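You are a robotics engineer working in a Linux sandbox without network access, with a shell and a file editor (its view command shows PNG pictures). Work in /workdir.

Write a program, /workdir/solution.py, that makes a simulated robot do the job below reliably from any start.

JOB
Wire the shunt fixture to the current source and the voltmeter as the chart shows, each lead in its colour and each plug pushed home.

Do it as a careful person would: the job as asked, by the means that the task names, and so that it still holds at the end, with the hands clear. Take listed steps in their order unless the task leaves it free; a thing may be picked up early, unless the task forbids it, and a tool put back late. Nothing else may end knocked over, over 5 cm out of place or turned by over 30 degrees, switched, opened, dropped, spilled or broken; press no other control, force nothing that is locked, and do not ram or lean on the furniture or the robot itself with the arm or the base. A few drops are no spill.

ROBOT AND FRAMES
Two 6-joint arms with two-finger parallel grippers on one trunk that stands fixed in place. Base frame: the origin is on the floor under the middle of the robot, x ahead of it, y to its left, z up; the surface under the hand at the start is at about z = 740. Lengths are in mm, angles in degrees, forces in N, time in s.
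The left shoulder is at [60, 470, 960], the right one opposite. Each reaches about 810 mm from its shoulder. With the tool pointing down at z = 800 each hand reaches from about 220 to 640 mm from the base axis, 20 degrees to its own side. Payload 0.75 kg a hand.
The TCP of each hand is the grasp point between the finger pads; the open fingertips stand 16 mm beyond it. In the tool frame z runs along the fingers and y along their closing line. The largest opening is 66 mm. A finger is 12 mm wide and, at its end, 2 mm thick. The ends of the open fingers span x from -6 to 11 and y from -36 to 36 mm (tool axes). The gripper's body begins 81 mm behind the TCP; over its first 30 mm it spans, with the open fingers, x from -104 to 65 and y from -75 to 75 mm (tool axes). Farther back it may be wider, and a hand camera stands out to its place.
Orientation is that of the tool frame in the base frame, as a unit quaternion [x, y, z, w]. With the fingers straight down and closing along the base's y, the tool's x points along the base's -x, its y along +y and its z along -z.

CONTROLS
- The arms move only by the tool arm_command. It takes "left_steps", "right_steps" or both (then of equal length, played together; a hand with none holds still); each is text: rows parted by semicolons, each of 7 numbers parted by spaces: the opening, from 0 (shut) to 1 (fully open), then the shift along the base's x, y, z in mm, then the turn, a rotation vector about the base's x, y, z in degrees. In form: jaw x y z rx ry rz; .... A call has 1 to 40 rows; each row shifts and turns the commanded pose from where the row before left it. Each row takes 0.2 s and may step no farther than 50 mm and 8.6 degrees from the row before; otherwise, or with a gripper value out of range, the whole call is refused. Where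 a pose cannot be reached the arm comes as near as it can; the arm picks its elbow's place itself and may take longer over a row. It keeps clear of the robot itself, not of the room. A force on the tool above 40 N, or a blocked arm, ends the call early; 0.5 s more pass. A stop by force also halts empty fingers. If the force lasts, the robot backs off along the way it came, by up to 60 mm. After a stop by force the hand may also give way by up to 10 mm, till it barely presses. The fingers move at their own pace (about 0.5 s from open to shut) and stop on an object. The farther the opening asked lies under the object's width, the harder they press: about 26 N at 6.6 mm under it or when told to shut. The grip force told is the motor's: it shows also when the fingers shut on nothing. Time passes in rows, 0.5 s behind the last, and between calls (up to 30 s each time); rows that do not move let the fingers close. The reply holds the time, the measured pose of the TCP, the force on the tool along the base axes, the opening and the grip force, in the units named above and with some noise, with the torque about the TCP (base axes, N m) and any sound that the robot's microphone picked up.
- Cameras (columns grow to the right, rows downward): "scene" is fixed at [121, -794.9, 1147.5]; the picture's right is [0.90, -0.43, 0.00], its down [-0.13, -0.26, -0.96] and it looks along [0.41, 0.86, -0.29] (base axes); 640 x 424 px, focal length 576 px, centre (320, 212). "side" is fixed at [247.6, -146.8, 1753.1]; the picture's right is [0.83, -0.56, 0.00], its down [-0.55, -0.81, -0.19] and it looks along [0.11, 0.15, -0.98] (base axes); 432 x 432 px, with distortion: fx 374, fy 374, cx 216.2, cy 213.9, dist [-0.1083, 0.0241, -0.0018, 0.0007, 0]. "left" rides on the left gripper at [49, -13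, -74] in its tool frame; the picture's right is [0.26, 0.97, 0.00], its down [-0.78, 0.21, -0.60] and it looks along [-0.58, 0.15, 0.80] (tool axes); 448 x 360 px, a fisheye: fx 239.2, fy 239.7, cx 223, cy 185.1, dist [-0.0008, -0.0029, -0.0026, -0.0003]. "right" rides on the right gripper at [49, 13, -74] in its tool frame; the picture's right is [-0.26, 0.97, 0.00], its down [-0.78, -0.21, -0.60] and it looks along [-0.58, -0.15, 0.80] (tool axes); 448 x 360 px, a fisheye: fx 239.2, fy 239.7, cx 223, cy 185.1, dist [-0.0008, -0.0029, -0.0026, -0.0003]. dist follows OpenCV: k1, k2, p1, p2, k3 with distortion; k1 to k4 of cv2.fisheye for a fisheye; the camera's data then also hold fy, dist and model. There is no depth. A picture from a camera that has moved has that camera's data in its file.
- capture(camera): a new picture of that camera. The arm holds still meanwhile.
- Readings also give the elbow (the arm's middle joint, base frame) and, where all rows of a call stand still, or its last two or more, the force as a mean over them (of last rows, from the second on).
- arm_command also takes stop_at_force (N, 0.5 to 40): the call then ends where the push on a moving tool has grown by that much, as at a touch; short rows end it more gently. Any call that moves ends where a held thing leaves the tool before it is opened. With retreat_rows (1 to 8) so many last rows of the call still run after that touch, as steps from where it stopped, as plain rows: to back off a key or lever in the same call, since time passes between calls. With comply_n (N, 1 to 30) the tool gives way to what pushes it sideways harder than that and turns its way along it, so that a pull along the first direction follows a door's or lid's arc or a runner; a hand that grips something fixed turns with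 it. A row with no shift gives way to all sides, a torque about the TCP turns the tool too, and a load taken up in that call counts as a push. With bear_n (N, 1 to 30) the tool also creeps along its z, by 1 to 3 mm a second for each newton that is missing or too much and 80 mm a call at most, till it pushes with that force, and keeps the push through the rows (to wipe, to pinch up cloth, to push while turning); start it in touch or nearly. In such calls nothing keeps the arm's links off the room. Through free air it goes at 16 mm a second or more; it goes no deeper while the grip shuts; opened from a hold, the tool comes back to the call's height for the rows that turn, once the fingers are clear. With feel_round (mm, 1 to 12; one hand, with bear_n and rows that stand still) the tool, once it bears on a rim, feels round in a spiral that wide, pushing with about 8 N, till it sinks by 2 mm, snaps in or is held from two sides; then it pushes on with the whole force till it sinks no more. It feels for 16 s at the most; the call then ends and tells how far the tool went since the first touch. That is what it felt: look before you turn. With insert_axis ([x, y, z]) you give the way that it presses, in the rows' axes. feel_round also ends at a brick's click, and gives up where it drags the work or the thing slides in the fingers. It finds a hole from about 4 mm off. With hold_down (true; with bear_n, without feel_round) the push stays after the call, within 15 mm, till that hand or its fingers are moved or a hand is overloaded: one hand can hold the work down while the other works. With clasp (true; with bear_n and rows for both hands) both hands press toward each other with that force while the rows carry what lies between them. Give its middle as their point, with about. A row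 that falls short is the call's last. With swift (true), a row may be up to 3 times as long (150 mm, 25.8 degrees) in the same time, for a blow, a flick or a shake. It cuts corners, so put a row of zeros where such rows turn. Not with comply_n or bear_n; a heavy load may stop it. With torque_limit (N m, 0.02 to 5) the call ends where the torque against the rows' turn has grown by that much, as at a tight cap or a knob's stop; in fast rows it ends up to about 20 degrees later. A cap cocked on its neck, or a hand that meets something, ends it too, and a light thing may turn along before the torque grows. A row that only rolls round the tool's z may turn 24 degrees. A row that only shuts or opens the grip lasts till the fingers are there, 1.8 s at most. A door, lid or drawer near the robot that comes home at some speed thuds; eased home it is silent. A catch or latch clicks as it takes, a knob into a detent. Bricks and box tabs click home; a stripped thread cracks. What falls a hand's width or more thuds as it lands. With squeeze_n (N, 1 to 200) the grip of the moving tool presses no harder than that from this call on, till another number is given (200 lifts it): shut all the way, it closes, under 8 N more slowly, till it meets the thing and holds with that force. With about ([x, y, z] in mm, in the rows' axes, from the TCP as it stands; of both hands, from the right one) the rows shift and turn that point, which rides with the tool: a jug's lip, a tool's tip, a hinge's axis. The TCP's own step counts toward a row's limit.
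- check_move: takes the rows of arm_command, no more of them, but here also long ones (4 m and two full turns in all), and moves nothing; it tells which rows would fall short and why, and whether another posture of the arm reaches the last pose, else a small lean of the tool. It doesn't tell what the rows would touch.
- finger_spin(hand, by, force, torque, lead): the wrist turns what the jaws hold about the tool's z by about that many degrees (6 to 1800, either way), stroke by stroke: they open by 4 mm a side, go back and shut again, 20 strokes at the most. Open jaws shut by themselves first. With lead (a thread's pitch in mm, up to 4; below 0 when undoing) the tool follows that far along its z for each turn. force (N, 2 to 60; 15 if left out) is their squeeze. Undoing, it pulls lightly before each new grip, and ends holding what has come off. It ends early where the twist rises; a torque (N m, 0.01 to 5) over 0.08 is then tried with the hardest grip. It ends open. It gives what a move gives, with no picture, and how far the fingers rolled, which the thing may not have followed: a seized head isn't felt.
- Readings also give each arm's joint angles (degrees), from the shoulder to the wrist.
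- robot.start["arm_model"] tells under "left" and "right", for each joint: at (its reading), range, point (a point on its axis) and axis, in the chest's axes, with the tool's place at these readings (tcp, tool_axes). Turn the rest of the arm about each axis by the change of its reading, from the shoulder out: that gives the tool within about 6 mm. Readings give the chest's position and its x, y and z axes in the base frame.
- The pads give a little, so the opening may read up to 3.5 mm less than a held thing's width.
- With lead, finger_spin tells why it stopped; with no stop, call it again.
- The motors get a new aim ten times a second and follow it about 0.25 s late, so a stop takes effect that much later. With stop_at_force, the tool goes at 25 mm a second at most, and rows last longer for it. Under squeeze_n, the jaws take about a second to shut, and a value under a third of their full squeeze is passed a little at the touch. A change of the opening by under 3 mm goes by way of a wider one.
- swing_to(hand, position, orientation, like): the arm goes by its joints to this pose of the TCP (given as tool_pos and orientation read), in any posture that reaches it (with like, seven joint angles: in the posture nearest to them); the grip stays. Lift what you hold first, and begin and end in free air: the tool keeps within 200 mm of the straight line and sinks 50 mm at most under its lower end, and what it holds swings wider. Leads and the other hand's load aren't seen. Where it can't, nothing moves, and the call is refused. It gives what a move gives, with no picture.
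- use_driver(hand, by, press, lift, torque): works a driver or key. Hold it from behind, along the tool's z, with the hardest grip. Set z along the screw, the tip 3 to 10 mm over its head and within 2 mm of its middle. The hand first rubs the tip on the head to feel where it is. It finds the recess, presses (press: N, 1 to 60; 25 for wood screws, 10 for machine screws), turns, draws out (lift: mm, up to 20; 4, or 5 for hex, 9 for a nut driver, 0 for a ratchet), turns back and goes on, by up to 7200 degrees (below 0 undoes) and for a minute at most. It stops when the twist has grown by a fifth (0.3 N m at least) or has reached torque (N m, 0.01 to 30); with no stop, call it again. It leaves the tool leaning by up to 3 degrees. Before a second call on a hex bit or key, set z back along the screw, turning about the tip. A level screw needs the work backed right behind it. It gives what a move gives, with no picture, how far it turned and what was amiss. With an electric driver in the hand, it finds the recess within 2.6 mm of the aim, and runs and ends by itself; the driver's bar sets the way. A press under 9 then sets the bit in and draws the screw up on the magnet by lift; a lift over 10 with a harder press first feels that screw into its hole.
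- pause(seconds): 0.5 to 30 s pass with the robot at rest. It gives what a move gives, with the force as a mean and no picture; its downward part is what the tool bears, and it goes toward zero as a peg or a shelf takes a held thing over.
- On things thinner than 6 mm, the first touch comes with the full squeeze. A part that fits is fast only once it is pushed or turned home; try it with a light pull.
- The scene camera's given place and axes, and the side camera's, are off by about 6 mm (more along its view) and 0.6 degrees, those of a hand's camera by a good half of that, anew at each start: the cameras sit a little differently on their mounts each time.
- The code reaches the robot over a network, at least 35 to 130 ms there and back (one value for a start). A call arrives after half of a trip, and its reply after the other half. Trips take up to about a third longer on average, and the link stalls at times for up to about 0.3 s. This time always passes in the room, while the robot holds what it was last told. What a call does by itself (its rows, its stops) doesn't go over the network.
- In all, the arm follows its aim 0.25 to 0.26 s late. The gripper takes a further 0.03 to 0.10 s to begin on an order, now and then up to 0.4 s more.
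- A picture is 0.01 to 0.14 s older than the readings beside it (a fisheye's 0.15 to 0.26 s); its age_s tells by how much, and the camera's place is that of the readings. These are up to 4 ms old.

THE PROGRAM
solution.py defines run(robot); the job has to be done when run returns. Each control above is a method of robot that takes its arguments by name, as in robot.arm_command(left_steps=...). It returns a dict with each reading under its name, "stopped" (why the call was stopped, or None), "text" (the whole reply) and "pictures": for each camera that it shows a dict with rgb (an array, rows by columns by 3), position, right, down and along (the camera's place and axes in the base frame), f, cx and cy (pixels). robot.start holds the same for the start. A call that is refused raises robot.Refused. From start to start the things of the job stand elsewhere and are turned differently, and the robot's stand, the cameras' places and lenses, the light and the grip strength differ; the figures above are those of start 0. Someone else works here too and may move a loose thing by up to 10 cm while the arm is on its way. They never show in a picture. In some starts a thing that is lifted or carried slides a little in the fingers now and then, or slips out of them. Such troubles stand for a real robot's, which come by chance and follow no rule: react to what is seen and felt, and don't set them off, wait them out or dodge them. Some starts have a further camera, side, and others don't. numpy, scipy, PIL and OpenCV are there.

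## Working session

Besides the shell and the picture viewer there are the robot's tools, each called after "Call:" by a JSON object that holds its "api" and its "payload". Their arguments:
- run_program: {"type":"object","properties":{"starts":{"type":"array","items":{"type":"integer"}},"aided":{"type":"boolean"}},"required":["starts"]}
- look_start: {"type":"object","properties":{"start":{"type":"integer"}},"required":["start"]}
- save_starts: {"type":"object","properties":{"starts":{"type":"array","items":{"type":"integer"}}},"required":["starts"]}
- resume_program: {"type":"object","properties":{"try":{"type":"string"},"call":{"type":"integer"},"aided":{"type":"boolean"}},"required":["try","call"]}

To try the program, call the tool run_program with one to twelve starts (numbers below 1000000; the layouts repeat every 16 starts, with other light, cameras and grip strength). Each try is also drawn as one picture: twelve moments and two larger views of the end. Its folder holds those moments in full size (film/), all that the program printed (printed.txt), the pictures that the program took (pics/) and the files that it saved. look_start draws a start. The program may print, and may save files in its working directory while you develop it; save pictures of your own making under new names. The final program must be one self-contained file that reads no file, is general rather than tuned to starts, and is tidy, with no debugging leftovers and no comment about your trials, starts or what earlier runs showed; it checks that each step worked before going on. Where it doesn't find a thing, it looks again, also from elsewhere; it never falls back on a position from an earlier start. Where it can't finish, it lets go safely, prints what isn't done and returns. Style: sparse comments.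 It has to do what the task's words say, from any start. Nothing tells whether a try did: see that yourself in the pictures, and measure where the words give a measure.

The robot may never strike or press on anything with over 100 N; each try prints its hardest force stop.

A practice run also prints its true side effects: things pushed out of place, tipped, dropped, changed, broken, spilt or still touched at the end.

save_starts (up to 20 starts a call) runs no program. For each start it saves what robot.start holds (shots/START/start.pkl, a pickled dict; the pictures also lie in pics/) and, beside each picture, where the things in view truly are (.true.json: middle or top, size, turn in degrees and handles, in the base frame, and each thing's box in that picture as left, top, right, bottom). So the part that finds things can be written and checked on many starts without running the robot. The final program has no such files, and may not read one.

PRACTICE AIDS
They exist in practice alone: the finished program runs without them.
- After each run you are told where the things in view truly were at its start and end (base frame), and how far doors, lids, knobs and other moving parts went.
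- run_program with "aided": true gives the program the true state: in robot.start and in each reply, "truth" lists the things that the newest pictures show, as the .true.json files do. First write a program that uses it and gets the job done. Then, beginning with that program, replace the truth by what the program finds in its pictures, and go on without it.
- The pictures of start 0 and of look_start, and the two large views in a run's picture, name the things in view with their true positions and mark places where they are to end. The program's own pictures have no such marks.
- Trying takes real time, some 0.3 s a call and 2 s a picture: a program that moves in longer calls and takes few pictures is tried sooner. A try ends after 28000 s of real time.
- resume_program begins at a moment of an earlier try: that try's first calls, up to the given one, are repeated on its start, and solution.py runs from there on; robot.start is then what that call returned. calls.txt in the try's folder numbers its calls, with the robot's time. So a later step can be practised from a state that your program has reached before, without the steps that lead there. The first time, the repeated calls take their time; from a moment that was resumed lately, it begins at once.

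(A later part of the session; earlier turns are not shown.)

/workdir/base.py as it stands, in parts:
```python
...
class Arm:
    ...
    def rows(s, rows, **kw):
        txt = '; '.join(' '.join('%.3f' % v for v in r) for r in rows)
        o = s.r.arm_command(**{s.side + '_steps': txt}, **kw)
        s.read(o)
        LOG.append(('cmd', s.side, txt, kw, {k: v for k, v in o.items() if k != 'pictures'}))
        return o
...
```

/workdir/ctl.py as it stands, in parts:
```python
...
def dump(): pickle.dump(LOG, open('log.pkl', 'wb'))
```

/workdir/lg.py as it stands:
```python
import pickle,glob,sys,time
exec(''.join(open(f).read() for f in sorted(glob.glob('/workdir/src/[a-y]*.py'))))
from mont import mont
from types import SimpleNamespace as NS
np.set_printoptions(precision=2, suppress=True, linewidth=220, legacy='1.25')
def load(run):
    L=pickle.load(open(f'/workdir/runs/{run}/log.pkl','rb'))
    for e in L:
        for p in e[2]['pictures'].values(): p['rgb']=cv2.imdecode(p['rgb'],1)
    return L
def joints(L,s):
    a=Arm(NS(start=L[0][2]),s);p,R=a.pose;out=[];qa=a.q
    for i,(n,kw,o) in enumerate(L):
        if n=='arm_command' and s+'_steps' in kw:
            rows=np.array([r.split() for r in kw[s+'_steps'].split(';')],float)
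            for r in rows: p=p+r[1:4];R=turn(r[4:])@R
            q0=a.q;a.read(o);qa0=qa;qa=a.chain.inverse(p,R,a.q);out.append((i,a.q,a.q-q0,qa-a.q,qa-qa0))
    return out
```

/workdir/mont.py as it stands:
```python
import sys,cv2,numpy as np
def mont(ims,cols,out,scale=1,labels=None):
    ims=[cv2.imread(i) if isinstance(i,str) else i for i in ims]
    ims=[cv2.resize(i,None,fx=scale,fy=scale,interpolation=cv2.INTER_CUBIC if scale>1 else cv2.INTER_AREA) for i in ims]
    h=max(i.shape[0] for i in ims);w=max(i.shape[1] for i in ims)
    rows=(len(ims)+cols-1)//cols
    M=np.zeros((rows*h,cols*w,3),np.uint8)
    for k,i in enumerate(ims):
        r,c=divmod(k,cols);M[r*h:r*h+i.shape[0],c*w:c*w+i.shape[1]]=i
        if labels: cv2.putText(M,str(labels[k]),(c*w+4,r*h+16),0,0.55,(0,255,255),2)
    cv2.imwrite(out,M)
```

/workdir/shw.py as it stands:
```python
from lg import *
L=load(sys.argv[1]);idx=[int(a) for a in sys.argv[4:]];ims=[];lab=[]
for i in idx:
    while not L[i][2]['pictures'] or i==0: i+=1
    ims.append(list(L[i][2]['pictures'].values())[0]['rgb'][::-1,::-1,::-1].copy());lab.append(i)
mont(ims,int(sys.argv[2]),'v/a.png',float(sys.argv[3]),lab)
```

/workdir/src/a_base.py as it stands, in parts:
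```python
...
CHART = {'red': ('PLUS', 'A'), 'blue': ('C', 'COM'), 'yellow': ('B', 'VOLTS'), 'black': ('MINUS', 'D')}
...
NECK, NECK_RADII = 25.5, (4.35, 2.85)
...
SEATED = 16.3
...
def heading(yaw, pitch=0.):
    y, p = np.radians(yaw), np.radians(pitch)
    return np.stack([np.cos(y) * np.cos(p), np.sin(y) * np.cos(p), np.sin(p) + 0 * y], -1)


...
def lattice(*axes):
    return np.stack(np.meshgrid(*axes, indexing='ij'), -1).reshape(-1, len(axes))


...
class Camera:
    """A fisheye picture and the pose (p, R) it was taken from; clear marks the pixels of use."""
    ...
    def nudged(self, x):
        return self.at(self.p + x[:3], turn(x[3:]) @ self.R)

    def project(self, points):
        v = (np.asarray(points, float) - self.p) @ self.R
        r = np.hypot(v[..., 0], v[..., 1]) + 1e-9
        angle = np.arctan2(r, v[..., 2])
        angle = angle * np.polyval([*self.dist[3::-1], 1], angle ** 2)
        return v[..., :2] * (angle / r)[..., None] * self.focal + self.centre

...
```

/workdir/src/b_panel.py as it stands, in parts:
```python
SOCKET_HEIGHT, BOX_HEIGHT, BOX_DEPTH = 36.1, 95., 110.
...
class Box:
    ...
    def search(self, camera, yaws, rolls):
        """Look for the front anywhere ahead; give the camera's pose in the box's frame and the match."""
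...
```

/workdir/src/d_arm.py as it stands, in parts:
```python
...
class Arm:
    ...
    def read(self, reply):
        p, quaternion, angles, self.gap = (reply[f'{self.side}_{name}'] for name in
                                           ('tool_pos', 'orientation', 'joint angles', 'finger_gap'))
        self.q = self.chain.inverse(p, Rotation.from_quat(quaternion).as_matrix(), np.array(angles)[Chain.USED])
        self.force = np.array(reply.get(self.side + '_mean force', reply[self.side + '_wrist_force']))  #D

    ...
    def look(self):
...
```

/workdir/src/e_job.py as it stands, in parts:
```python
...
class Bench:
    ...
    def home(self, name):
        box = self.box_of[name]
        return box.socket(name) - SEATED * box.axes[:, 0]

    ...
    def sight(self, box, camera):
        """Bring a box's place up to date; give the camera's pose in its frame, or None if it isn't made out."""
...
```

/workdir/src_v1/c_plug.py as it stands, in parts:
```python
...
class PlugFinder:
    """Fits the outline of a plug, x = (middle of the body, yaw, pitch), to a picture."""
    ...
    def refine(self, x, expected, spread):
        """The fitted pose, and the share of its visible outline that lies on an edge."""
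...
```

```bash
cd /workdir && p(){ echo "--- $1"; awk -v a=$2 -v b=$3 '$1>=a && $1<=b' runs/010_start$1/out.txt | grep -v -E "held \[|sight|loose|options" | cut -c1-150; }; p 3 240 272; p 6 112 140; p 1 405 432; p 2 364 400
```

```text
--- 3
240 approach 12 roll -12.0 match 0.95 miss [-11.68   0.94   0.06] mouth [0.58 0.42 0.49] T [-39.    1.   -1.1] yaw -1 tilt 91 box [553.0, -10.0]
242 approach 4 roll -12.0 match 0.93 miss [-4.45 -0.22  0.49] mouth [1.07 0.51 0.34] T [-32.    0.   -1.1] yaw -1 tilt 91 box [553.0, -10.0]
243 push 4 1 [ 2.96 -0.29  0.42] T [-24.    0.   -1.1] yaw 0 tilt 92 box [553.0, -10.0] 
244 push 8 4.5 [ 7.55 -0.48  0.34] T [-20.    0.   -1.1] yaw 0 tilt 92 box [553.0, -10.0] 
245 push 12 7.5 [ 8.21 -0.88 -0.32] T [-19.   -1.   -2.1] yaw 0 tilt 93 box [553.0, -10.0] 
246 push 14 9.5 [ 9.23 -1.34 -1.74] T [-18.   -1.   -3.1] yaw 0 tilt 96 box [553.0, -10.0] 
247 push 14 11 [ 9.53 -1.51 -2.03] T [-18.   -1.   -3.1] yaw 0 tilt 96 box [553.0, -10.0] 
248 push 14 12.5 [ 9.63 -1.51 -2.13] T [-18.   -1.   -3.1] yaw 0 tilt 97 box [553.0, -10.0] 
249 push 14 14 [10.22 -1.79 -1.82] T [-19.   -1.   -3.1] yaw 0 tilt 96 box [554.0, -10.0] 
250 push 14 16 [11.17 -1.73 -1.52] T [-18.3   0.3  -3.1] yaw -2 tilt 96 box [554.0, -10.0] 
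256 check C [-4.77  0.05  0.05  0.08  0.44] 0.78 T [-18.3   0.3  -1.1] yaw -1 tilt 92 box [554.0, -10.0]
256 RESEAT C
261 down [-2.67  0.78 -2.8 ] 24.3
262 grip [-2.67 -0.04 -2.6 ] 11.1
263 push 12 7.5 [ 7.26 -0.76 -2.78] T [-18.4  -0.7  -1.1] yaw 1 tilt 91 box [554.0, -10.0] 
264 push 14 9.5 [11.3  -0.69 -2.63] T [-14.4  -0.8  -1.1] yaw 0 tilt 92 box [554.0, -10.0] snap
270 check C [-0.12 -0.21  0.03  0.69 -0.97] 0.82 T [-14.3   0.2  -0.1] yaw 0 tilt 91 box [554.0, -10.0]
--- 6
112 approach 12 roll -10.0 match 0.95 miss [-13.38   0.56   0.49] mouth [ 0.12 -0.27  0.67] T [-42.    0.   -0.1] yaw 0 tilt 92 box [553.0, -10.0]
114 approach 4 roll -10.0 match 0.91 miss [-4.96 -0.24  0.19] mouth [ 0.76 -0.38  0.4 ] T [-33.    0.   -1.1] yaw -1 tilt 92 box [553.0, -10.0]
115 push 4 1 [ 1.4  -1.05 -1.4 ] T [-27.   -1.   -2.1] yaw 1 tilt 92 box [553.0, -10.0] 
116 push 8 4.5 [ 7.52 -0.26 -2.01] T [-22.   -1.   -2.1] yaw 0 tilt 95 box [553.0, -10.0] 
117 push 12 7.5 [ 9.79 -0.41 -2.53] T [-20.   -1.   -2.1] yaw 1 tilt 95 box [553.0, -10.0] 
118 push 14 9.5 [10.29 -0.36 -2.73] T [-19.   -1.   -3.1] yaw 1 tilt 96 box [553.0, -10.0] 
119 push 14 11 [11.67 -1.   -2.32] T [-19.   -2.   -3.1] yaw 1 tilt 96 box [554.0, -10.0] 
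120 push 14 12.5 [11.92 -0.83 -2.59] T [-19.   -2.   -3.1] yaw 0 tilt 96 box [554.0, -10.0] 
121 push 14 14 [13.54 -1.57 -2.03] T [-19.3   0.3  -2.1] yaw -1 tilt 95 box [555.0, -11.0] 
122 push 14 16 [14.86 -1.08 -2.36] T [-18.3   0.3  -3.1] yaw -1 tilt 96 box [555.0, -11.0] 
128 check C [-4.51  0.05 -0.01 -0.03 -0.27] 0.78 T [-18.3   0.3  -1.1] yaw 0 tilt 91 box [555.0, -11.0]
128 RESEAT C
131 down [ 1.08  0.69 -1.03] 24.1
132 grip [ 1.27 -0.77 -1.19] 11.1
133 push 12 7.5 [10.78  0.1  -0.91] T [-18.4  -0.7  -1.1] yaw 1 tilt 92 box [555.0, -11.0] 
134 push 14 9.5 [11.57 -0.31 -1.32] T [-18.4  -0.7  -1.1] yaw 1 tilt 92 box [555.0, -11.0] 
135 push 14 11 [11.86 -0.19 -1.42] T [-18.4  -0.7  -1.1] yaw 1 tilt 92 box [555.0, -11.0] 
136 push 14 12.5 [15.56  0.73 -0.84] T [-14.3   0.2  -1.1] yaw 0 tilt 92 box [555.0, -11.0] snap
--- 1
406 approach 4 roll 0.0 match 0.93 miss [-5.26  0.64 -0.8 ] mouth [ 0.07  0.05 -0.32] T [-33.    1.   -1.1] yaw 0 tilt 90 box [553.0, -10.0]
407 push 4 1 [ 3.71 -0.25  0.11] T [-25.    0.   -0.1] yaw 0 tilt 90 box [553.0, -10.0] 
408 push 8 4.5 [ 8.4  -0.45  0.09] T [-20.    0.   -0.1] yaw 0 tilt 91 box [553.0, -10.0] 
409 push 12 7.5 [10.59  0.52 -0.28] T [-18.    0.   -0.1] yaw -2 tilt 90 box [553.0, -10.0] 
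410 push 14 9.5 [11.27  0.67 -0.98] T [-18.    1.   -1.1] yaw -3 tilt 92 box [553.0, -10.0] 
411 push 14 11 [12.36  1.08 -0.99] T [-17.    1.   -1.1] yaw -2 tilt 91 box [554.0, -10.0] 
412 push 14 12.5 [13.37  1.27 -0.79] T [-17.3  -0.3  -1.1] yaw -1 tilt 91 box [554.0, -10.0] 
413 push 14 14 [13.88  1.49 -0.58] T [-17.3  -0.3  -1.1] yaw -1 tilt 91 box [555.0, -9.0] 
414 push 14 16 [16.01  2.7  -0.69] T [-16.7  -0.5  -1.1] yaw 1 tilt 91 box [556.0, -9.0] 
420 check B [-2.85 -0.7  -0.08  0.23 -0.45] 0.85 T [-16.7  -0.5  -0.1] yaw 0 tilt 91 box [556.0, -9.0]
420 RESEAT B
425 down [-0.59  0.46  1.55] 24.2
426 down [-0.68  0.53  0.25] 24.2
427 grip [-0.81  0.35  0.17] 11.1
428 push 12 7.5 [10.92  0.13 -0.15] T [-16.7   0.5  -0.1] yaw -1 tilt 91 box [556.0, -9.0] 
429 push 14 9.5 [13.92  0.01 -0.36] T [-13.7   0.6  -0.1] yaw -1 tilt 91 box [556.0, -9.0] snap
--- 2
365 approach 4 roll 16.0 match 0.95 miss [-4.12 -0.65  0.12] mouth [ 0.02 -1.04 -0.24] T [-32.   -1.5  -0.1] yaw 0 tilt 90 box [555.0, -10.0]
366 push 4 1 [ 3.13 -0.1  -0.18] T [-25.   -0.6  -0.1] yaw 0 tilt 90 box [555.0, -10.0] 
367 push 8 4.5 [ 7.43 -0.27 -0.01] T [-21.   -0.7  -0.1] yaw 0 tilt 91 box [555.0, -10.0] 
368 push 12 7.5 [10.94  0.63  0.04] T [-18.    0.3  -0.1] yaw 0 tilt 90 box [556.0, -10.0] 
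369 push 14 9.5 [13.55  1.29  0.78] T [-18.    0.    0.9] yaw 1 tilt 89 box [557.0, -10.0] 
370 push 14 11 [14.28  1.68  1.  ] T [-18.   -1.3   0.9] yaw 2 tilt 89 box [557.0, -10.0] 
371 push 14 12.5 [16.65  2.21  1.63] T [-17.   -0.2   0.9] yaw 2 tilt 88 box [558.0, -10.0] 
372 push 14 14 [16.86  2.29  1.53] T [-17.   -0.2   0.9] yaw 2 tilt 88 box [558.0, -10.0] 
373 push 14 16 [17.66  2.39  1.74] T [-18.   -1.5   0.9] yaw 4 tilt 88 box [559.0, -10.0] 
379 check A [-2.91 -1.17 -0.07  1.82 -1.41] 0.79 T [-18.   -0.5  -0.1] yaw 2 tilt 90 box [559.0, -10.0]
379 RESEAT A
383 SETBACK the right arm did not get where it was sent
388 check COM [ 0.24 -0.14  0.06 -0.15 -1.44] 0.91 T [-15.1  -0.7  -0.1] yaw 0 tilt 90 box [543.0, -168.0]
390 check VOLTS [ 0.69  0.05  0.03 -0.72 -0.34] 0.87 T [-14.1   0.4  -0.1] yaw 0 tilt 90 box [543.0, -168.0]
392 check D [-0.8   0.33 -0.1  -0.55 -0.5 ] 0.7 T [-15.1   0.5  -0.1] yaw 0 tilt 91 box [559.0, -10.0]
394 check C [-0.    0.14 -0.02  0.2  -2.22] 0.79 T [-14.4   0.6  -0.1] yaw 0 tilt 90 box [559.0, -10.0]
396 check B [-0.15 -0.33 -0.09  0.56 -0.08] 0.81 T [-14.7  -0.4  -1.1] yaw 1 tilt 92 box [559.0, -10.0]
```

```bash
cd /workdir && for s in 0 1 2 3 4 5 6 7; do echo "--- $s"; python3 - <<E
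import re
for l in open('runs/010_start$s/out.txt'):
    m=re.match(r'(\d+) sight (\D+) (\S+) (\S+) \[(.*?)\] (\S+)',l)
    if m:
        v=[float(a) for a in m[5].split()]
        if max(abs(v[0]),abs(v[1]))>4 or abs(float(m[6]))>2.5 or float(m[4])<.8: print(l.strip())
E
done | cut -c1-100; python3 shw.py 010_start5 3 1 397 402 421 425 427 459
```

```text
--- 0
--- 1
--- 2
379 sight SHUNT FIXTURE 0.92 0.92 [3.47 3.09 0.  ] -2.7
--- 3
--- 4
427 sight SHUNT FIXTURE 0.89 0.89 [ 2.04 -4.45  0.  ] 1.8
--- 5
441 sight SHUNT FIXTURE 0.0 0.79 [-21.99  11.66   0.  ] 2.8
443 sight SHUNT FIXTURE 0.0 0.76 [-21.38  12.16   0.  ] 3.2
445 sight SHUNT FIXTURE 0.0 0.86 [-22.22  11.23   0.  ] 1.1
487 sight SHUNT FIXTURE 0.86 0.86 [-2.41 -5.12  0.  ] -1.0
512 sight SHUNT FIXTURE 0.93 0.93 [ 5.26 -2.    0.  ] -1.7
--- 6
390 sight CURRENT SOURCE 0.85 0.85 [-1.23  4.11  0.  ] -2.1
392 sight SHUNT FIXTURE 0.0 0.78 [-16.7   17.92   0.  ] -10.5
394 sight SHUNT FIXTURE 0.0 0.77 [-15.89  17.97   0.  ] -10.2
396 sight SHUNT FIXTURE 0.0 0.74 [-18.55  17.34   0.  ] -10.3
423 sight SHUNT FIXTURE 0.0 0.78 [-17.04  17.46   0.  ] -10.9
425 sight SHUNT FIXTURE 0.0 0.74 [-14.6   17.99   0.  ] -9.7
427 sight SHUNT FIXTURE 0.0 0.76 [-18.03  16.84   0.  ] -10.9
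456 sight SHUNT FIXTURE 0.0 0.77 [-16.33  17.86   0.  ] -10.6
458 sight SHUNT FIXTURE 0.0 0.77 [-15.73  17.96   0.  ] -10.0
460 sight SHUNT FIXTURE 0.0 0.74 [-16.84  18.53   0.  ] -9.7
--- 7
405 sight SHUNT FIXTURE 0.9 0.9 [-3.08  9.05  0.  ] -5.4
```

View /workdir/v/a.png

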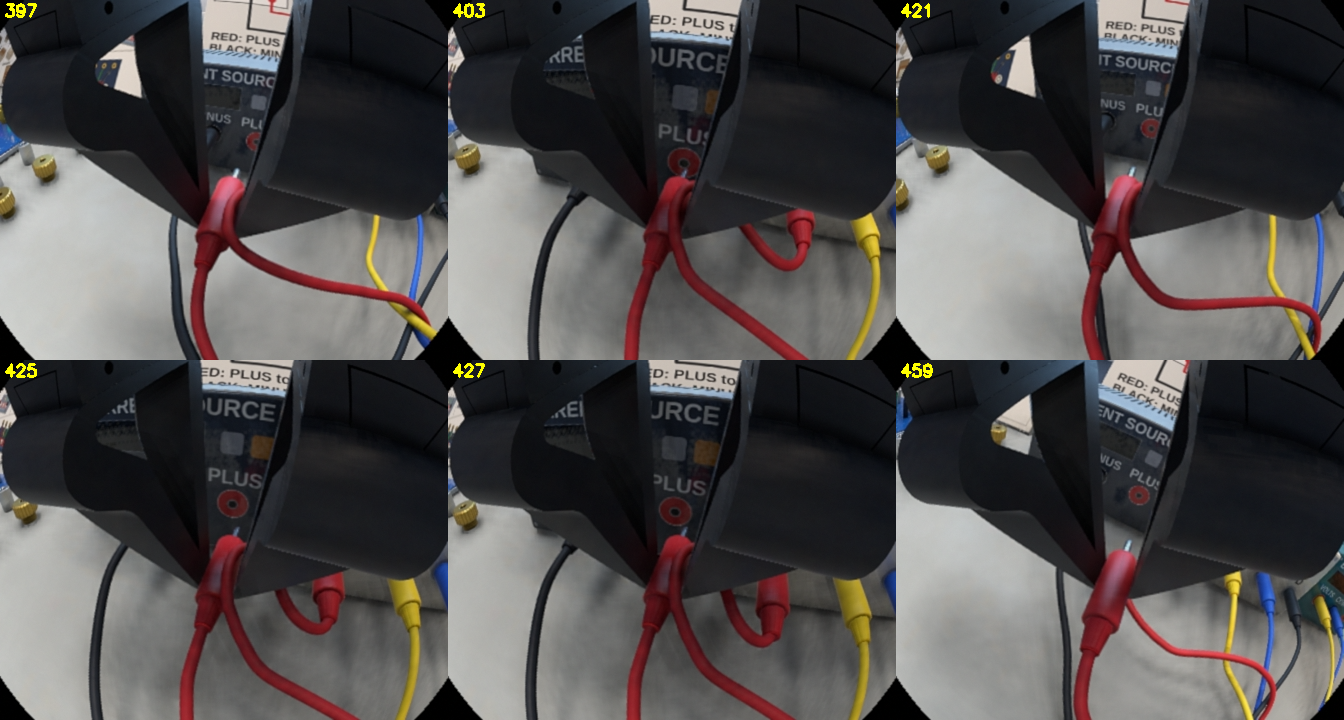

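```bash
cd /workdir && cat > shm.py <<'E'
from lg import *
# shm.py RUN cols scale start:idx ...
ims=[];lab=[];C={}
for a in sys.argv[4:]:
    s,i=a.split(':');i=int(i)
    if s not in C: C={s:pickle.load(open(f'/workdir/runs/{sys.argv[1]}_start{s}/log.pkl','rb'))}
    L=C[s]
    while not L[i][2]['pictures'] or i==0: i+=1
    ims.append(cv2.imdecode(list(L[i][2]['pictures'].values())[0]['rgb'],1)[::-1,::-1,::-1].copy());lab.append(f'{s}:{i}')
mont(ims,int(sys.argv[2]),'v/a.png',float(sys.argv[3]),lab)
E
grep -E "hover" runs/010_start5/out.txt | tail -4 | cut -c1-120; grep -E "hover|=====|SETB" runs/010_start6/out.txt | tail -22| cut -c1-150;  grep -E "hover" runs/010_start1/out.txt | sed -n 7,8p | cut -c1-120
```

```text
324 hover [388.52 -70.43 745.82  19.5   -1.69] 0.0 [[387.54, -72.36, 745.29, 19.35, 0.33, 0.89]]
362 hover [416.49  17.29 745.82  -7.24  -0.43] 0.0 [[416.01, 17.4, 746.2, -7.94, 0.04, 0.83]]
385 hover [421.13  40.01 745.57   5.36  -4.42] 0.0 [[420.16, 39.29, 746.26, 4.31, -0.17, 0.75]]
452 hover [411.62 107.68 745.58  12.06  -3.7 ] 0.0 [[410.65, 107.19, 745.63, 12.75, -0.05, 0.8]]
226 ===== VOLTS [ 383.07 -212.9   745.86  -46.46   -2.42] right right
229 hover [ 383.07 -212.9   745.86  -46.46   -2.42] 0.0 [[381.67, -211.55, 746.03, -45.77, -0.39, 0.97]]
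272 ===== PLUS [368.84  -5.13 745.19   1.26  -4.92] left left
274 hover [368.84  -5.13 745.19   1.26  -4.92] 0.0 []
274 SETBACK the red plug is not where it was
291 ===== MINUS [340.14 137.23 746.31  74.    -0.98] left left
294 hover [340.14 137.23 746.31  74.    -0.98] 0.0 [[341.21, 137.47, 745.67, 75.45, -0.32, 0.87]]
327 ===== A [373.74 -57.06 745.18   9.72  -9.4 ] right right
329 hover [373.74 -57.06 745.18   9.72  -9.4 ] 0.0 []
329 SETBACK the red plug is not where it was
337 ===== PLUS [368.63  -5.03 745.14   1.61  -4.33] left left
339 hover [368.63  -5.03 745.14   1.61  -4.33] 0.0 [[368.57, -5.24, 746.43, 4.62, -0.15, 0.49]]
380 SETBACK the pin does not enter socket PLUS
400 ===== A [377.21 -44.85 746.07 -36.93  -2.27] left left
404 hover [377.21 -44.85 746.07 -36.93  -2.27] 0.0 [[377.54, -45.51, 746.27, -39.68, -1.0, 0.56]]
410 SETBACK the red plug cannot be brought to A in this grasp
431 ===== A [421.56  31.89 746.42  50.1   -2.81] left left
435 hover [421.56  31.89 746.42  50.1   -2.81] -4.0 [[415.25, 44.24, 747.5, 38.99, -0.78, 0.68]]
445 SETBACK socket A is not where it was
464 ===== A [434.25 147.29 745.54  36.55  -4.27] left left
467 hover [434.25 147.29 745.54  36.55  -4.27] 0.0 [[386.64, 174.32, 745.54, 40.42, -1.11, 0.89], [435.72, 146.21, 745.31, 35.75, -1.06, 0.85]]
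481 SETBACK socket A is not where it was
224 hover [398.76  36.77 745.29  27.36  -9.88] 0.0 [[398.67, 51.27, 745.85, 20.97, -0.45, 0.92], [396.68, 34.08, 746.04,
251 hover [386.93  41.32 745.83  43.86  -2.15] 0.0 [[386.4, 41.55, 746.57, 46.18, -2.13, 0.6]]
```

```bash
cd /workdir && python3 shm.py 010 3 1 5:362 5:385 5:452 6:274 6:339 6:404 1:224 1:232 2:178
```

```text
(no output)
```

View /workdir/v/a.png

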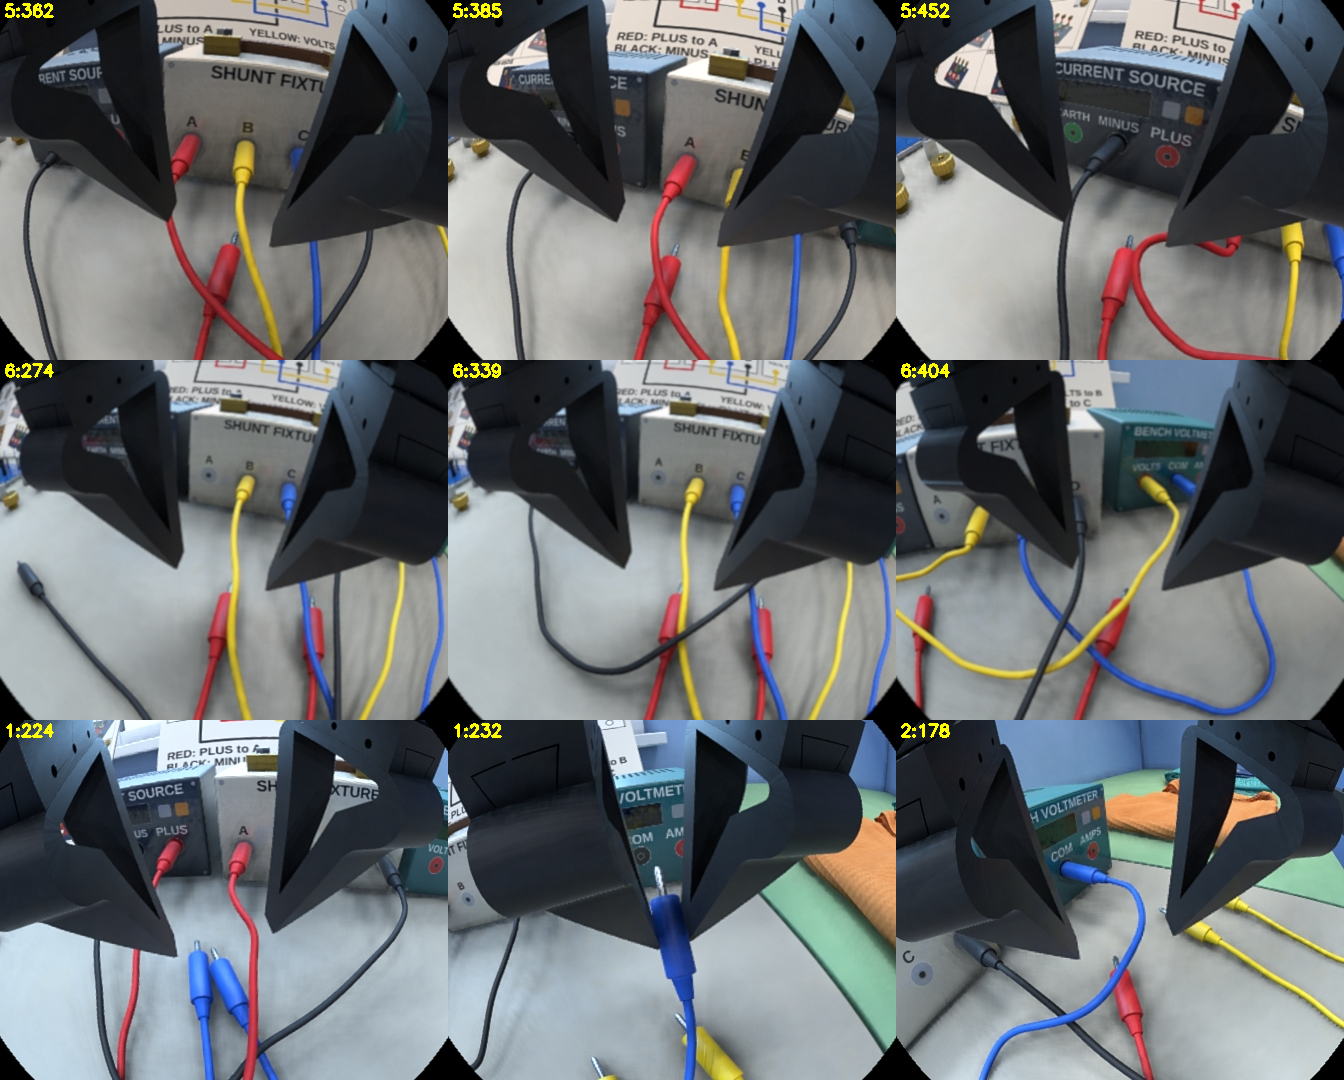

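```bash
cd /workdir && cat > t31.py <<'E'
from lg import *
for s,a,b in (('1',291,296),('3',53,58),('6',484,488),('0',433,436),('2',379,385)):
    L=pickle.load(open(f'/workdir/runs/010_start{s}/log.pkl','rb'));print('--',s)
    for i in range(a,min(b,len(L))):
        n,kw,o=L[i]
        if n!='arm_command': continue
        side=list(kw)[0].split('_')[0];rows=np.array([r.split() for r in kw[side+'_steps'].split(';')],float)
        print(i,side[0],len(rows),rows[0,0],rows[:,1:].sum(0).round(1),o[side+'_tool_pos'],o[side+'_wrist_force'],o[side+'_finger_gap'],o[side+'_grasp_force'],(o['stopped'] or '')[:20],o.get('heard',''))
E
python3 t31.py; tail -12 runs/010_start2/out.txt | cut -c1-130; python3 shm.py 010 3 1 0:434 3:392 7:409 2:379 7:379 6:470
```

```text
-- 1
291 r 5 0.3485 [-2.9 -5.8 -0.9 -0.5  0.3 -0. ] [330.8, -128.8, 772.7] [4.4, 5.6, -3.9] 22.7 0.0  
292 r 5 0.3485 [ 4.5  6.2  8.   0.8 -0.6  0.1] [330.9, -126.7, 775.2] [-0.4, -0.9, -5.7] 22.7 0.0  
293 r 6 0.3485 [ -5.4 -10.3 -33.3  -1.6   0.9  -0.4] [330.6, -129.2, 758.1] [-1.2, -0.1, 12.8] 23.2 1.3  
294 r 3 0.0 [0. 0. 0. 0. 0. 0.] [330.8, -129.3, 758.2] [-0.3, -0.3, 3.2] 11.0 33.5 stopped in row 1 (ri 
295 r 3 0.2879 [0. 0. 0. 0. 0. 0.] [331.6, -129.4, 758.2] [-0.7, -0.3, -0.5] 19.0 0.1  
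-- 3
53 r 5 0.3485 [-10.   -9.5 -22.4  -1.7   2.1   0.3] [439.9, -190.9, 769.7] [0.9, 0.8, 3.0] 23.0 0.1  
54 r 5 0.3485 [  7.7   6.1 -11.    0.5  -1.    0.1] [443.6, -189.7, 757.2] [-6.5, -5.1, 6.3] 22.9 0.1  
55 r 5 0.3485 [-3.3 -0.2 -3.8 -0.2  0.2 -0.1] [444.3, -188.6, 757.0] [-4.3, -3.7, 12.7] 22.4 0.0  
56 r 3 0.0 [0. 0. 0. 0. 0. 0.] [444.5, -187.7, 756.9] [-1.5, -1.1, 3.7] 10.9 29.2 stopped in row 1 (ri 
57 r 3 0.2879 [0. 0. 0. 0. 0. 0.] [444.4, -187.3, 757.0] [-0.1, -0.8, -0.2] 19.2 0.0  
-- 6
484 l 7 0.0 [ 49.5  44.1 -24.5   4.3   0.4   5.7] [401.2, 196.4, 808.4] [-4.5, 1.3, 1.2] 11.1 21.8  
485 l 6 0.0 [  2.5   1.6 -38.2  -0.5  -0.2   0.5] [407.1, 198.8, 773.1] [-0.3, -1.2, 3.3] 11.1 22.3  
486 l 5 0.0 [-10.3   2.7 -18.5   0.8   1.2  -0.5] [401.2, 200.4, 759.0] [-2.4, 0.5, 11.2] 11.1 22.6  
487 l 3 0.2879 [0. 0. 0. 0. 0. 0.] [401.3, 200.7, 759.5] [0.6, -1.4, 1.5] 19.3 1.0 stopped in row 1 (le 
-- 0
433 l 14 0.6061 [ 124.2 -240.6 -113.5   11.5   -2.4  -31.3] [458.3, 15.7, 802.3] [-8.1, 11.7, 0.8] 39.8 0.1  
435 l 6 0.2833 [  3.8 -11.4 -27.7  -0.2  -1.   -0.3] [458.8, 5.8, 789.8] [-2.8, 2.2, 7.6] 18.9 0.1 stopped in row 5 (le 
-- 2
380 r 6 0.3636 [ -2.5 -11.9 -21.5 -10.9   0.5   0.2] [468.4, 24.4, 834.9] [-4.0, -6.0, 5.8] 24.2 0.1  
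381 r 6 0.3636 [ -6.6  -9.2 -50.   -3.7   2.6  -0.6] [462.7, 16.4, 798.5] [-2.4, -3.5, 4.6] 24.2 0.1  
382 r 5 0.3636 [-0.5 -0.3  2.2  0.2  0.2 -1.2] [461.3, 14.4, 791.3] [3.1, 5.0, 3.2] 23.9 0.0  
383 r 5 0.3636 [ 0.1  1.   9.3  0.4 -0.1 -0.1] [460.5, 15.3, 800.5] [2.6, 2.9, 1.8] 23.9 0.0  
384 r 3 0.3636 [0. 0. 0. 0. 0. 0.] [460.5, 15.3, 800.4] [0.9, 2.0, 2.6] 23.9 0.1  
428 sight SHUNT FIXTURE 0.93 0.93 [0.27 0.14 0.  ] -0.1
428 check C [ 0.34  0.06 -0.05 -0.27 -2.41] 0.75 T [-14.4   0.6  -0.1] yaw 0 tilt 90 box [559.0, -10.0]
430 sight SHUNT FIXTURE 0.94 0.94 [-0.34 -0.39  0.  ] 0.1
430 check B [-0.17 -0.3  -0.08  0.77 -0.21] 0.84 T [-14.7  -0.4  -1.1] yaw 1 tilt 92 box [559.0, -10.0]
435 sight SHUNT FIXTURE 0.91 0.91 [0.39 1.44 0.  ] -0.2
435 check A [-0.78 -0.23 -0.02  0.09 -1.06] 0.82 T [-15.1   0.6  -0.1] yaw 0 tilt 89 box [559.0, -10.0]
437 sight CURRENT SOURCE 0.94 0.94 [-0.17 -0.32  0.  ] 0.1
437 check PLUS [0.74 0.09 0.02 0.35 0.97] 0.81 T [-14.    0.   -0.1] yaw 0 tilt 90 box [553.0, 145.0]
439 sight CURRENT SOURCE 0.94 0.94 [0.   0.27 0.  ] -0.2
439 check MINUS [1.34 0.   0.24 0.16 5.08] 0.48 T [-14.    0.   -0.1] yaw 0 tilt 90 box [553.0, 145.0]
439 DONE
442 real 1479.3286848068237 cpu 178.477484112 pictures 108
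```

View /workdir/v/a.png

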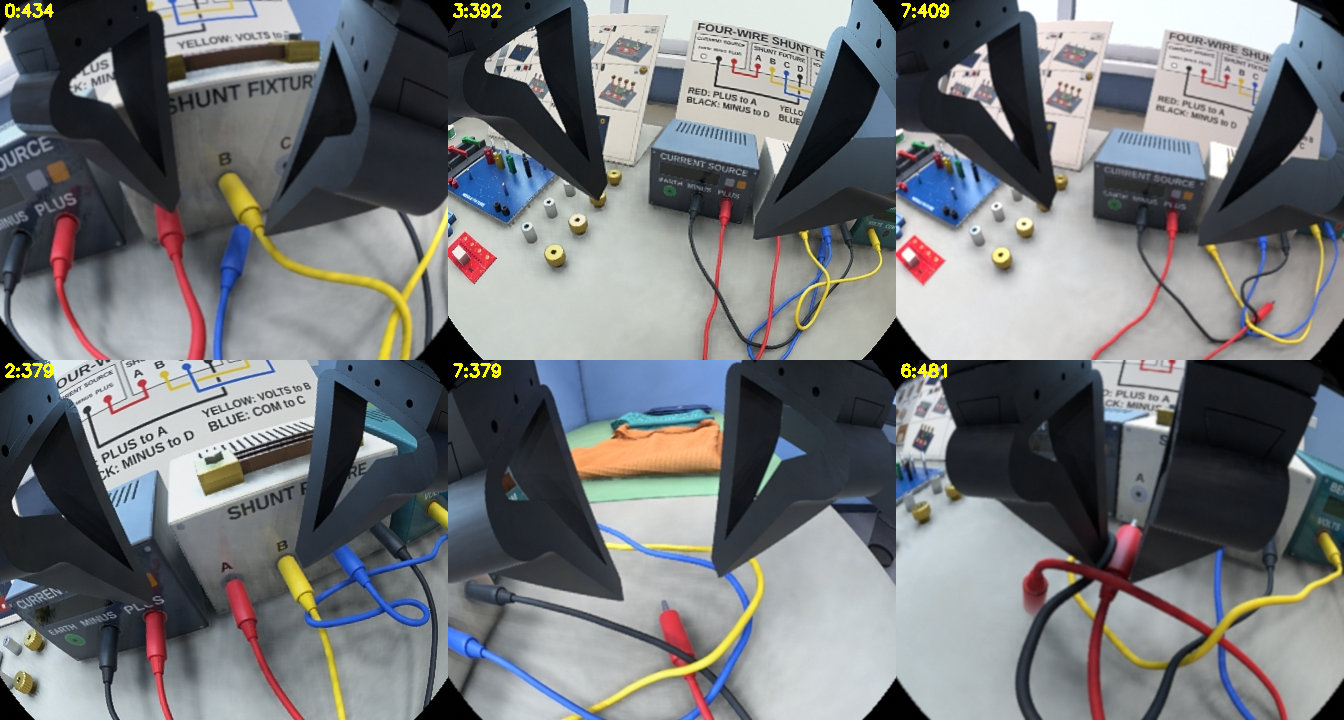

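```bash
cd /workdir && cat > rp.py <<'E'
"""replay a logged run through the current code up to a call (the code must make the same calls)"""
from lg import *
import re
def setup(run):
    L=load(run); out=open(f'/workdir/runs/{run}/out.txt').read()
    global say
    B=Bench(NS(start=L[0][2]))
    for arm in B.arms:
        m=re.findall(r'mount %s \[(.*?)\] \[(.*?)\]'%arm.side,out)[-1]
        arm.mount=arm.mount.nudged(np.array((m[0]+' '+m[1]).split(),float))
    l=[l for l in out.splitlines() if ' calibrated ' in l][0]
    arr=[np.array([float(v) for v in a.split(',')]) for a in re.findall(r'array\(\[(.*?)\]\)',l)]
    yaws=[float(v) for v in re.findall(r'\]\), (-?[\d.e-]+)\)',l)]
    for arm,o in zip(B.arms,arr[:2]): arm.offset=o
    for b,o,y in zip(B.boxes,arr[2:],yaws): b.origin,b.yaw=o,y
    return L,B,out
def cam(L,B,i):
    side=L[i][1]['camera'];arm=B.arms[side=='right']
    k=i-1
    while side+'_steps' not in L[k][1]: k-=1
    arm.read(L[k][2]);arm.robot=NS(capture=lambda camera:L[i][2]);B.arm=arm
    return arm.look()
def wired_at(out,i):
    return {m[2] for m in re.finditer(r'^(\d+) check (\w+)',out,re.M) if int(m[1])<=i}
E
cat >> lg.py <<'E'
def say(*a): pass
def truth(*a): return ''
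def compare(*a): return ''
E
cat > t32.py <<'E'
from rp import *
def lead_path(a, b, length):
    t = np.linspace(0, 1, 60)[:, None]
    da, db = -heading(a[3]), -heading(b[3])
    pa, pb = a[:3] + NECK * da, b[:3] + NECK * db
    for h in np.arange(40, 300, 5):
        P = (1-t)**3*pa + 3*t*(1-t)**2*(pa+h*da) + 3*t*t*(1-t)*(pb+h*db) + t**3*pb
        if np.linalg.norm(np.diff(P, axis=0), axis=1).sum() > length: break
    return P
ims=[]
for run,i in (('010_start3',201),('010_start7',153),('010_start0',200),('010_start7',300),('010_start3',353),('010_start0',345)):
    L,B,out=setup(run);B.wired=wired_at(out,i)
    caps=[k for k in range(i+1) if L[k][0]=='capture'][-3:]
    c=cam(L,B,caps[1])
    loose=re.findall(r'(red|blu|yel|bla)\((-?\d+),(-?\d+),(-?\d+) q',[l for l in out.splitlines() if l.startswith(f'{i} loose')][0])
    im=(c.rgb*255).astype(np.uint8)[...,::-1].copy();im=cv2.resize(im,None,fx=1.4,fy=1.4)
    for col,names in CHART.items():
        ends=[np.r_[B.home(n),B.box_of[n].yaw] for n in names if n in B.wired]
        if not ends: continue
        ends+=[np.array([x,y,746,w],float) for cc,x,y,w in loose if cc==col[:3]]
        if len(ends)!=2: continue
        P=lead_path(*ends,345);P[:,2]=742+np.clip((P[:,0]-350)/3.3,0,34)*(1 if len([n for n in names if n in B.wired])==2 else np.linspace(1.3,0,60).clip(0,1))
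        for u in c.project(P)*1.4: cv2.circle(im,tuple(int(v) for v in u),2,{'red':(128,0,255),'blue':(255,255,0),'yellow':(0,140,255),'black':(0,160,0)}[col],-1)
    ims.append(im[::-1,::-1][200:].copy())
mont(ims,2,'v/b.png',1,list(range(6)))
E
python3 t32.py; grep -h "check MINUS" runs/010_start{0,1,2}/out.txt | cut -c1-100;  python3 shm.py 010 3 1 2:439 2:437 2:428
```

```text
227 check MINUS [ 0.79  0.03  0.23 -0.09  5.18] 0.48 T [-15.2  -0.1  -0.1] yaw 0 tilt 89 box [554.0,
214 check MINUS [1.12 0.2  0.27 0.79 5.23] 0.54 T [-14.9  -0.1  -0.1] yaw 0 tilt 90 box [548.0, 155.
454 check MINUS [1.38 0.13 0.2  0.85 4.83] 0.51 T [-15.9   0.1  -0.1] yaw 0 tilt 90 box [548.0, 154.
303 check MINUS [ 1.57  0.18  0.24 -0.23  5.11] 0.48 T [-14.    0.   -0.1] yaw 0 tilt 90 box [553.0,
418 check MINUS [ 0.22  0.05 -0.02  0.83 -1.33] 0.46 T [-14.    0.   -0.1] yaw 0 tilt 90 box [553.0,
439 check MINUS [1.34 0.   0.24 0.16 5.08] 0.48 T [-14.    0.   -0.1] yaw 0 tilt 90 box [553.0, 145.
```

View /workdir/v/b.png

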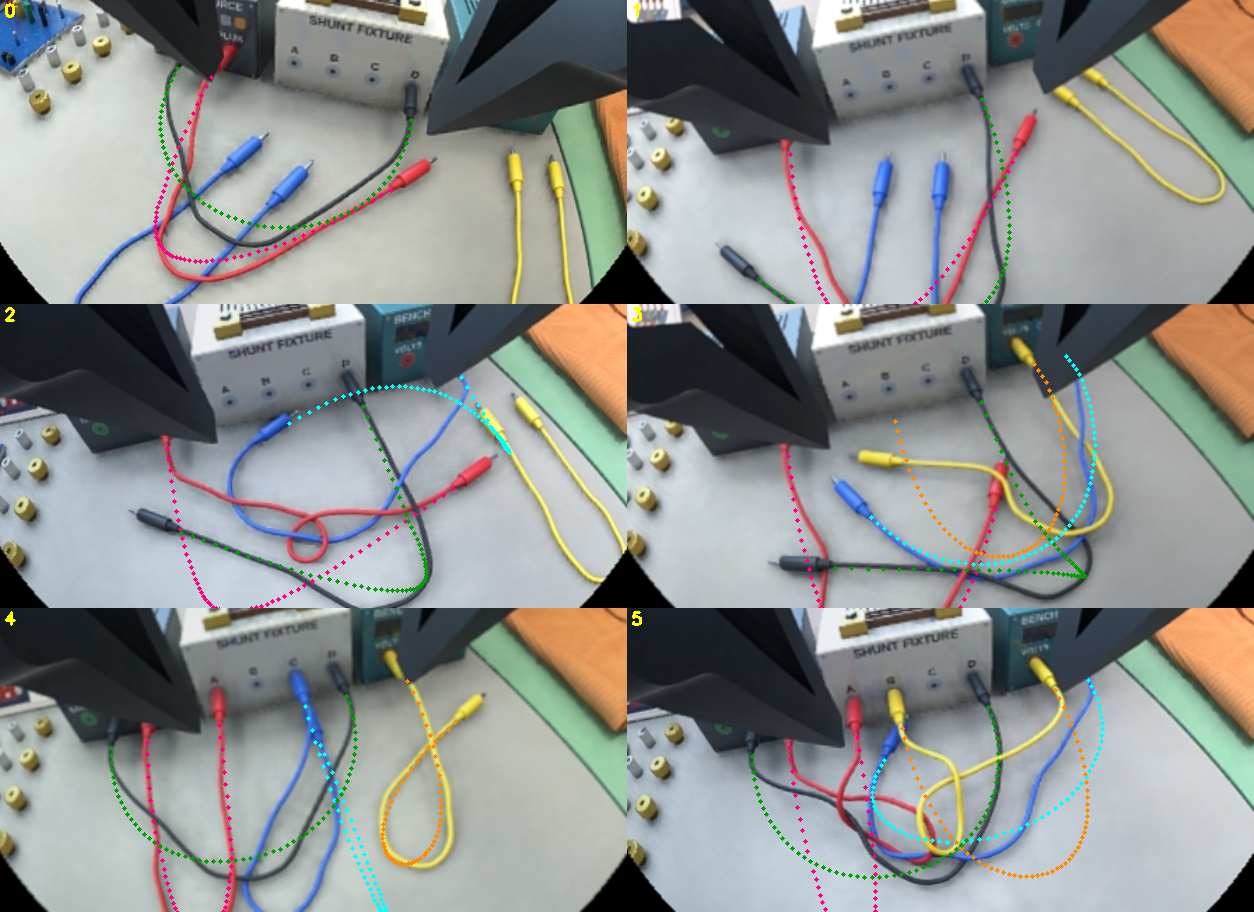

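View /workdir/v/a.png

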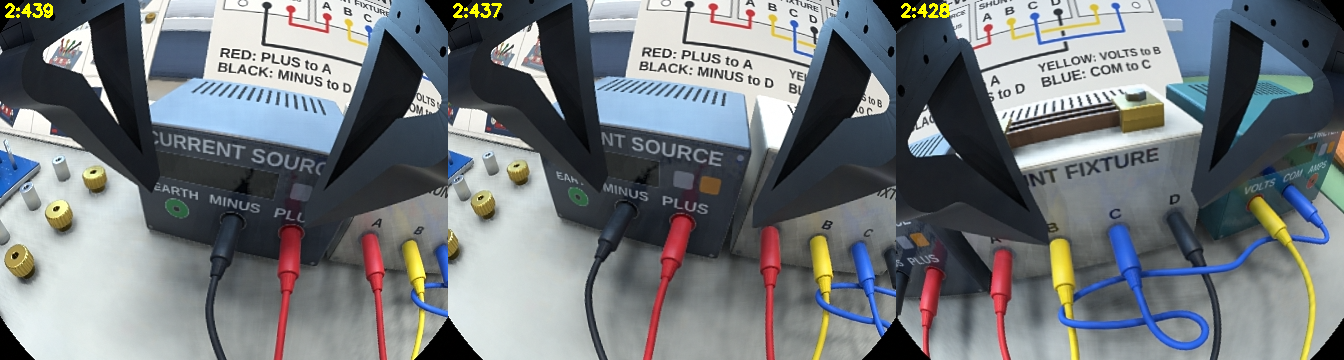

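```bash
cd /workdir && cat > mk_ds.py <<'E'
from rp import *
import os
DS=[]
for run in sys.argv[2:]:
    L,B,out=setup(run)
    lines=[l.split() for l in out.splitlines() if l[:1].isdigit()]
    kind={}
    for w in lines:
        i=int(w[0])
        if w[1]=='hover': kind[i]='hover'
        elif w[1]=='check': kind[i]='check '+w[2]
        elif w[1]=='sight': kind.setdefault(i,'survey')
    sights={}
    for m in re.finditer(r'^(\d+) sight (\D+) (\S+) (\S+) \[(.*?)\] (\S+)',out,re.M): sights[int(m[1])]=m
    for i in sorted(kind):
        c=cam(L,B,i);B.wired=wired_at(out,i)
        if i in sights and float(sights[i][4])>.8:
            m=sights[i];b=[b for b in B.boxes if b.title==m[2]][0];b.origin=b.origin+np.array(m[5].split(),float);b.yaw+=float(m[6])
        T=[t for t in L[i][2].get('truth') or [] if 'banana' in t['name']]
        c.rgb=cv2.imencode('.png',(c.rgb*255).round().astype(np.uint8))[1];c.clear=np.packbits(c.clear)
        hv=re.search(r'^%d hover \[(.*?)\]'%i,out,re.M)
        DS.append(dict(run=run,i=i,kind=kind[i],cam=c.__dict__,T=T,wired=set(B.wired),boxes=[(b.origin,b.yaw) for b in B.boxes],plug=np.array(hv[1].split(),float) if hv else None))
pickle.dump(DS,open(sys.argv[1],'wb'));print(len(DS))
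E
python3 mk_ds.py ds10.pkl 010_start{0,1,2,3,4,5,6,7}
cat >> rp.py <<'E'
_B=None
def restore(d):
    global _B
    if _B is None: _B=Bench(NS(start=load('009_start0')[0][2]))
    c=Camera.__new__(Camera);c.__dict__=dict(d['cam']);c.rgb=cv2.imdecode(c.rgb,1).astype(np.float32)/255;c.clear=np.unpackbits(c.clear).reshape(c.rgb.shape[:2])>0
    for b,(o,y) in zip(_B.boxes,d['boxes']): b.origin,b.yaw=o,y
    _B.wired=d['wired']
    return _B,c
E
cat > t33.py <<'E'
from rp import *
DS=[d for d in pickle.load(open('ds10.pkl','rb')) if d['kind'].startswith('check')]
R={}
for d in DS[::2]+[d for d in DS[1::2] if d['kind'][6:] in('MINUS','D')]:
    B,c=restore(d);name=d['kind'][6:];box=B.box_of[name];seen=B.sight(box,c)
    if not seen: print('no',d['run'],d['i']);continue
    for n in box.sockets:
        if abs(box.sockets[n]-box.sockets[name])>40 or n not in B.colour_of: continue
        if n!=name and n in d['wired']: continue
        for col in CHART:
            if n!=name and col!=B.colour_of[n]: continue
            f=PlugFinder(seen,col);home=np.array([-SEATED,box.sockets[n],SOCKET_HEIGHT,0,0])
            x=f.search(home,lattice(np.arange(-12,2.1,.5),[-.5,0,.5],[0],[0],[0]));x,q=f.refine(x,home,(10,.4,.2,1,.5))
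            key=(n,'right') if n==name and col==B.colour_of[n] else ('wrongcol',col) if n==name else ('empty',col)
            R.setdefault(key,[]).append((q,x[0]-home[0]))
for k,v in sorted(R.items()):
    v=np.array(v);print(k,len(v),'q',np.percentile(v[:,0],[0,50,100]),*(['x',np.sort(v[:,1]).round(1)] if k[1]=='right' else []))
E
python3 t33.py
```

```text
539
('A', 'right') 7 q [0.71 0.81 0.88] x [-1.  -0.8 -0.2  0.2  0.2  0.4  0.5]
('B', 'right') 10 q [0.79 0.83 0.85] x [-3.1 -0.7 -0.6 -0.2 -0.2 -0.   0.1  0.1  0.6  0.7]
('C', 'right') 6 q [0.75 0.79 0.84] x [-4.8 -4.5 -0.1 -0.1  0.1  0.1]
('COM', 'right') 8 q [0.65 0.85 0.89] x [-0.8 -0.1  0.   0.2  0.3  0.4  0.6  0.7]
('D', 'right') 16 q [0.68 0.75 0.82] x [-1.2 -1.2 -1.1 -0.8 -0.7 -0.6 -0.5 -0.3  0.   0.   0.   0.   0.1  0.3  0.3  0.5]
('MINUS', 'right') 15 q [0.36 0.41 0.49] x [0.4 1.  1.5 1.7 1.8 1.9 2.  2.  2.1 2.2 2.2 2.2 2.3 2.3 2.4]
('PLUS', 'right') 8 q [0.78 0.81 0.83] x [-0.2  0.5  1.3  1.4  1.6  1.6  1.7  1.8]
('VOLTS', 'right') 8 q [0.8  0.86 0.9 ] x [-0.6 -0.2  0.4  0.5  0.6  0.7  0.8  1.1]
('empty', 'black') 5 q [0.13 0.17 0.23]
('empty', 'blue') 10 q [0.05 0.07 0.09]
('empty', 'red') 5 q [0.05 0.17 0.19]
('empty', 'yellow') 8 q [0.05 0.08 0.17]
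('wrongcol', 'black') 47 q [0.05 0.18 0.68]
('wrongcol', 'blue') 64 q [0.02 0.07 0.22]
('wrongcol', 'red') 63 q [0.03 0.06 0.85]
('wrongcol', 'yellow') 60 q [0.03 0.05 0.88]
```

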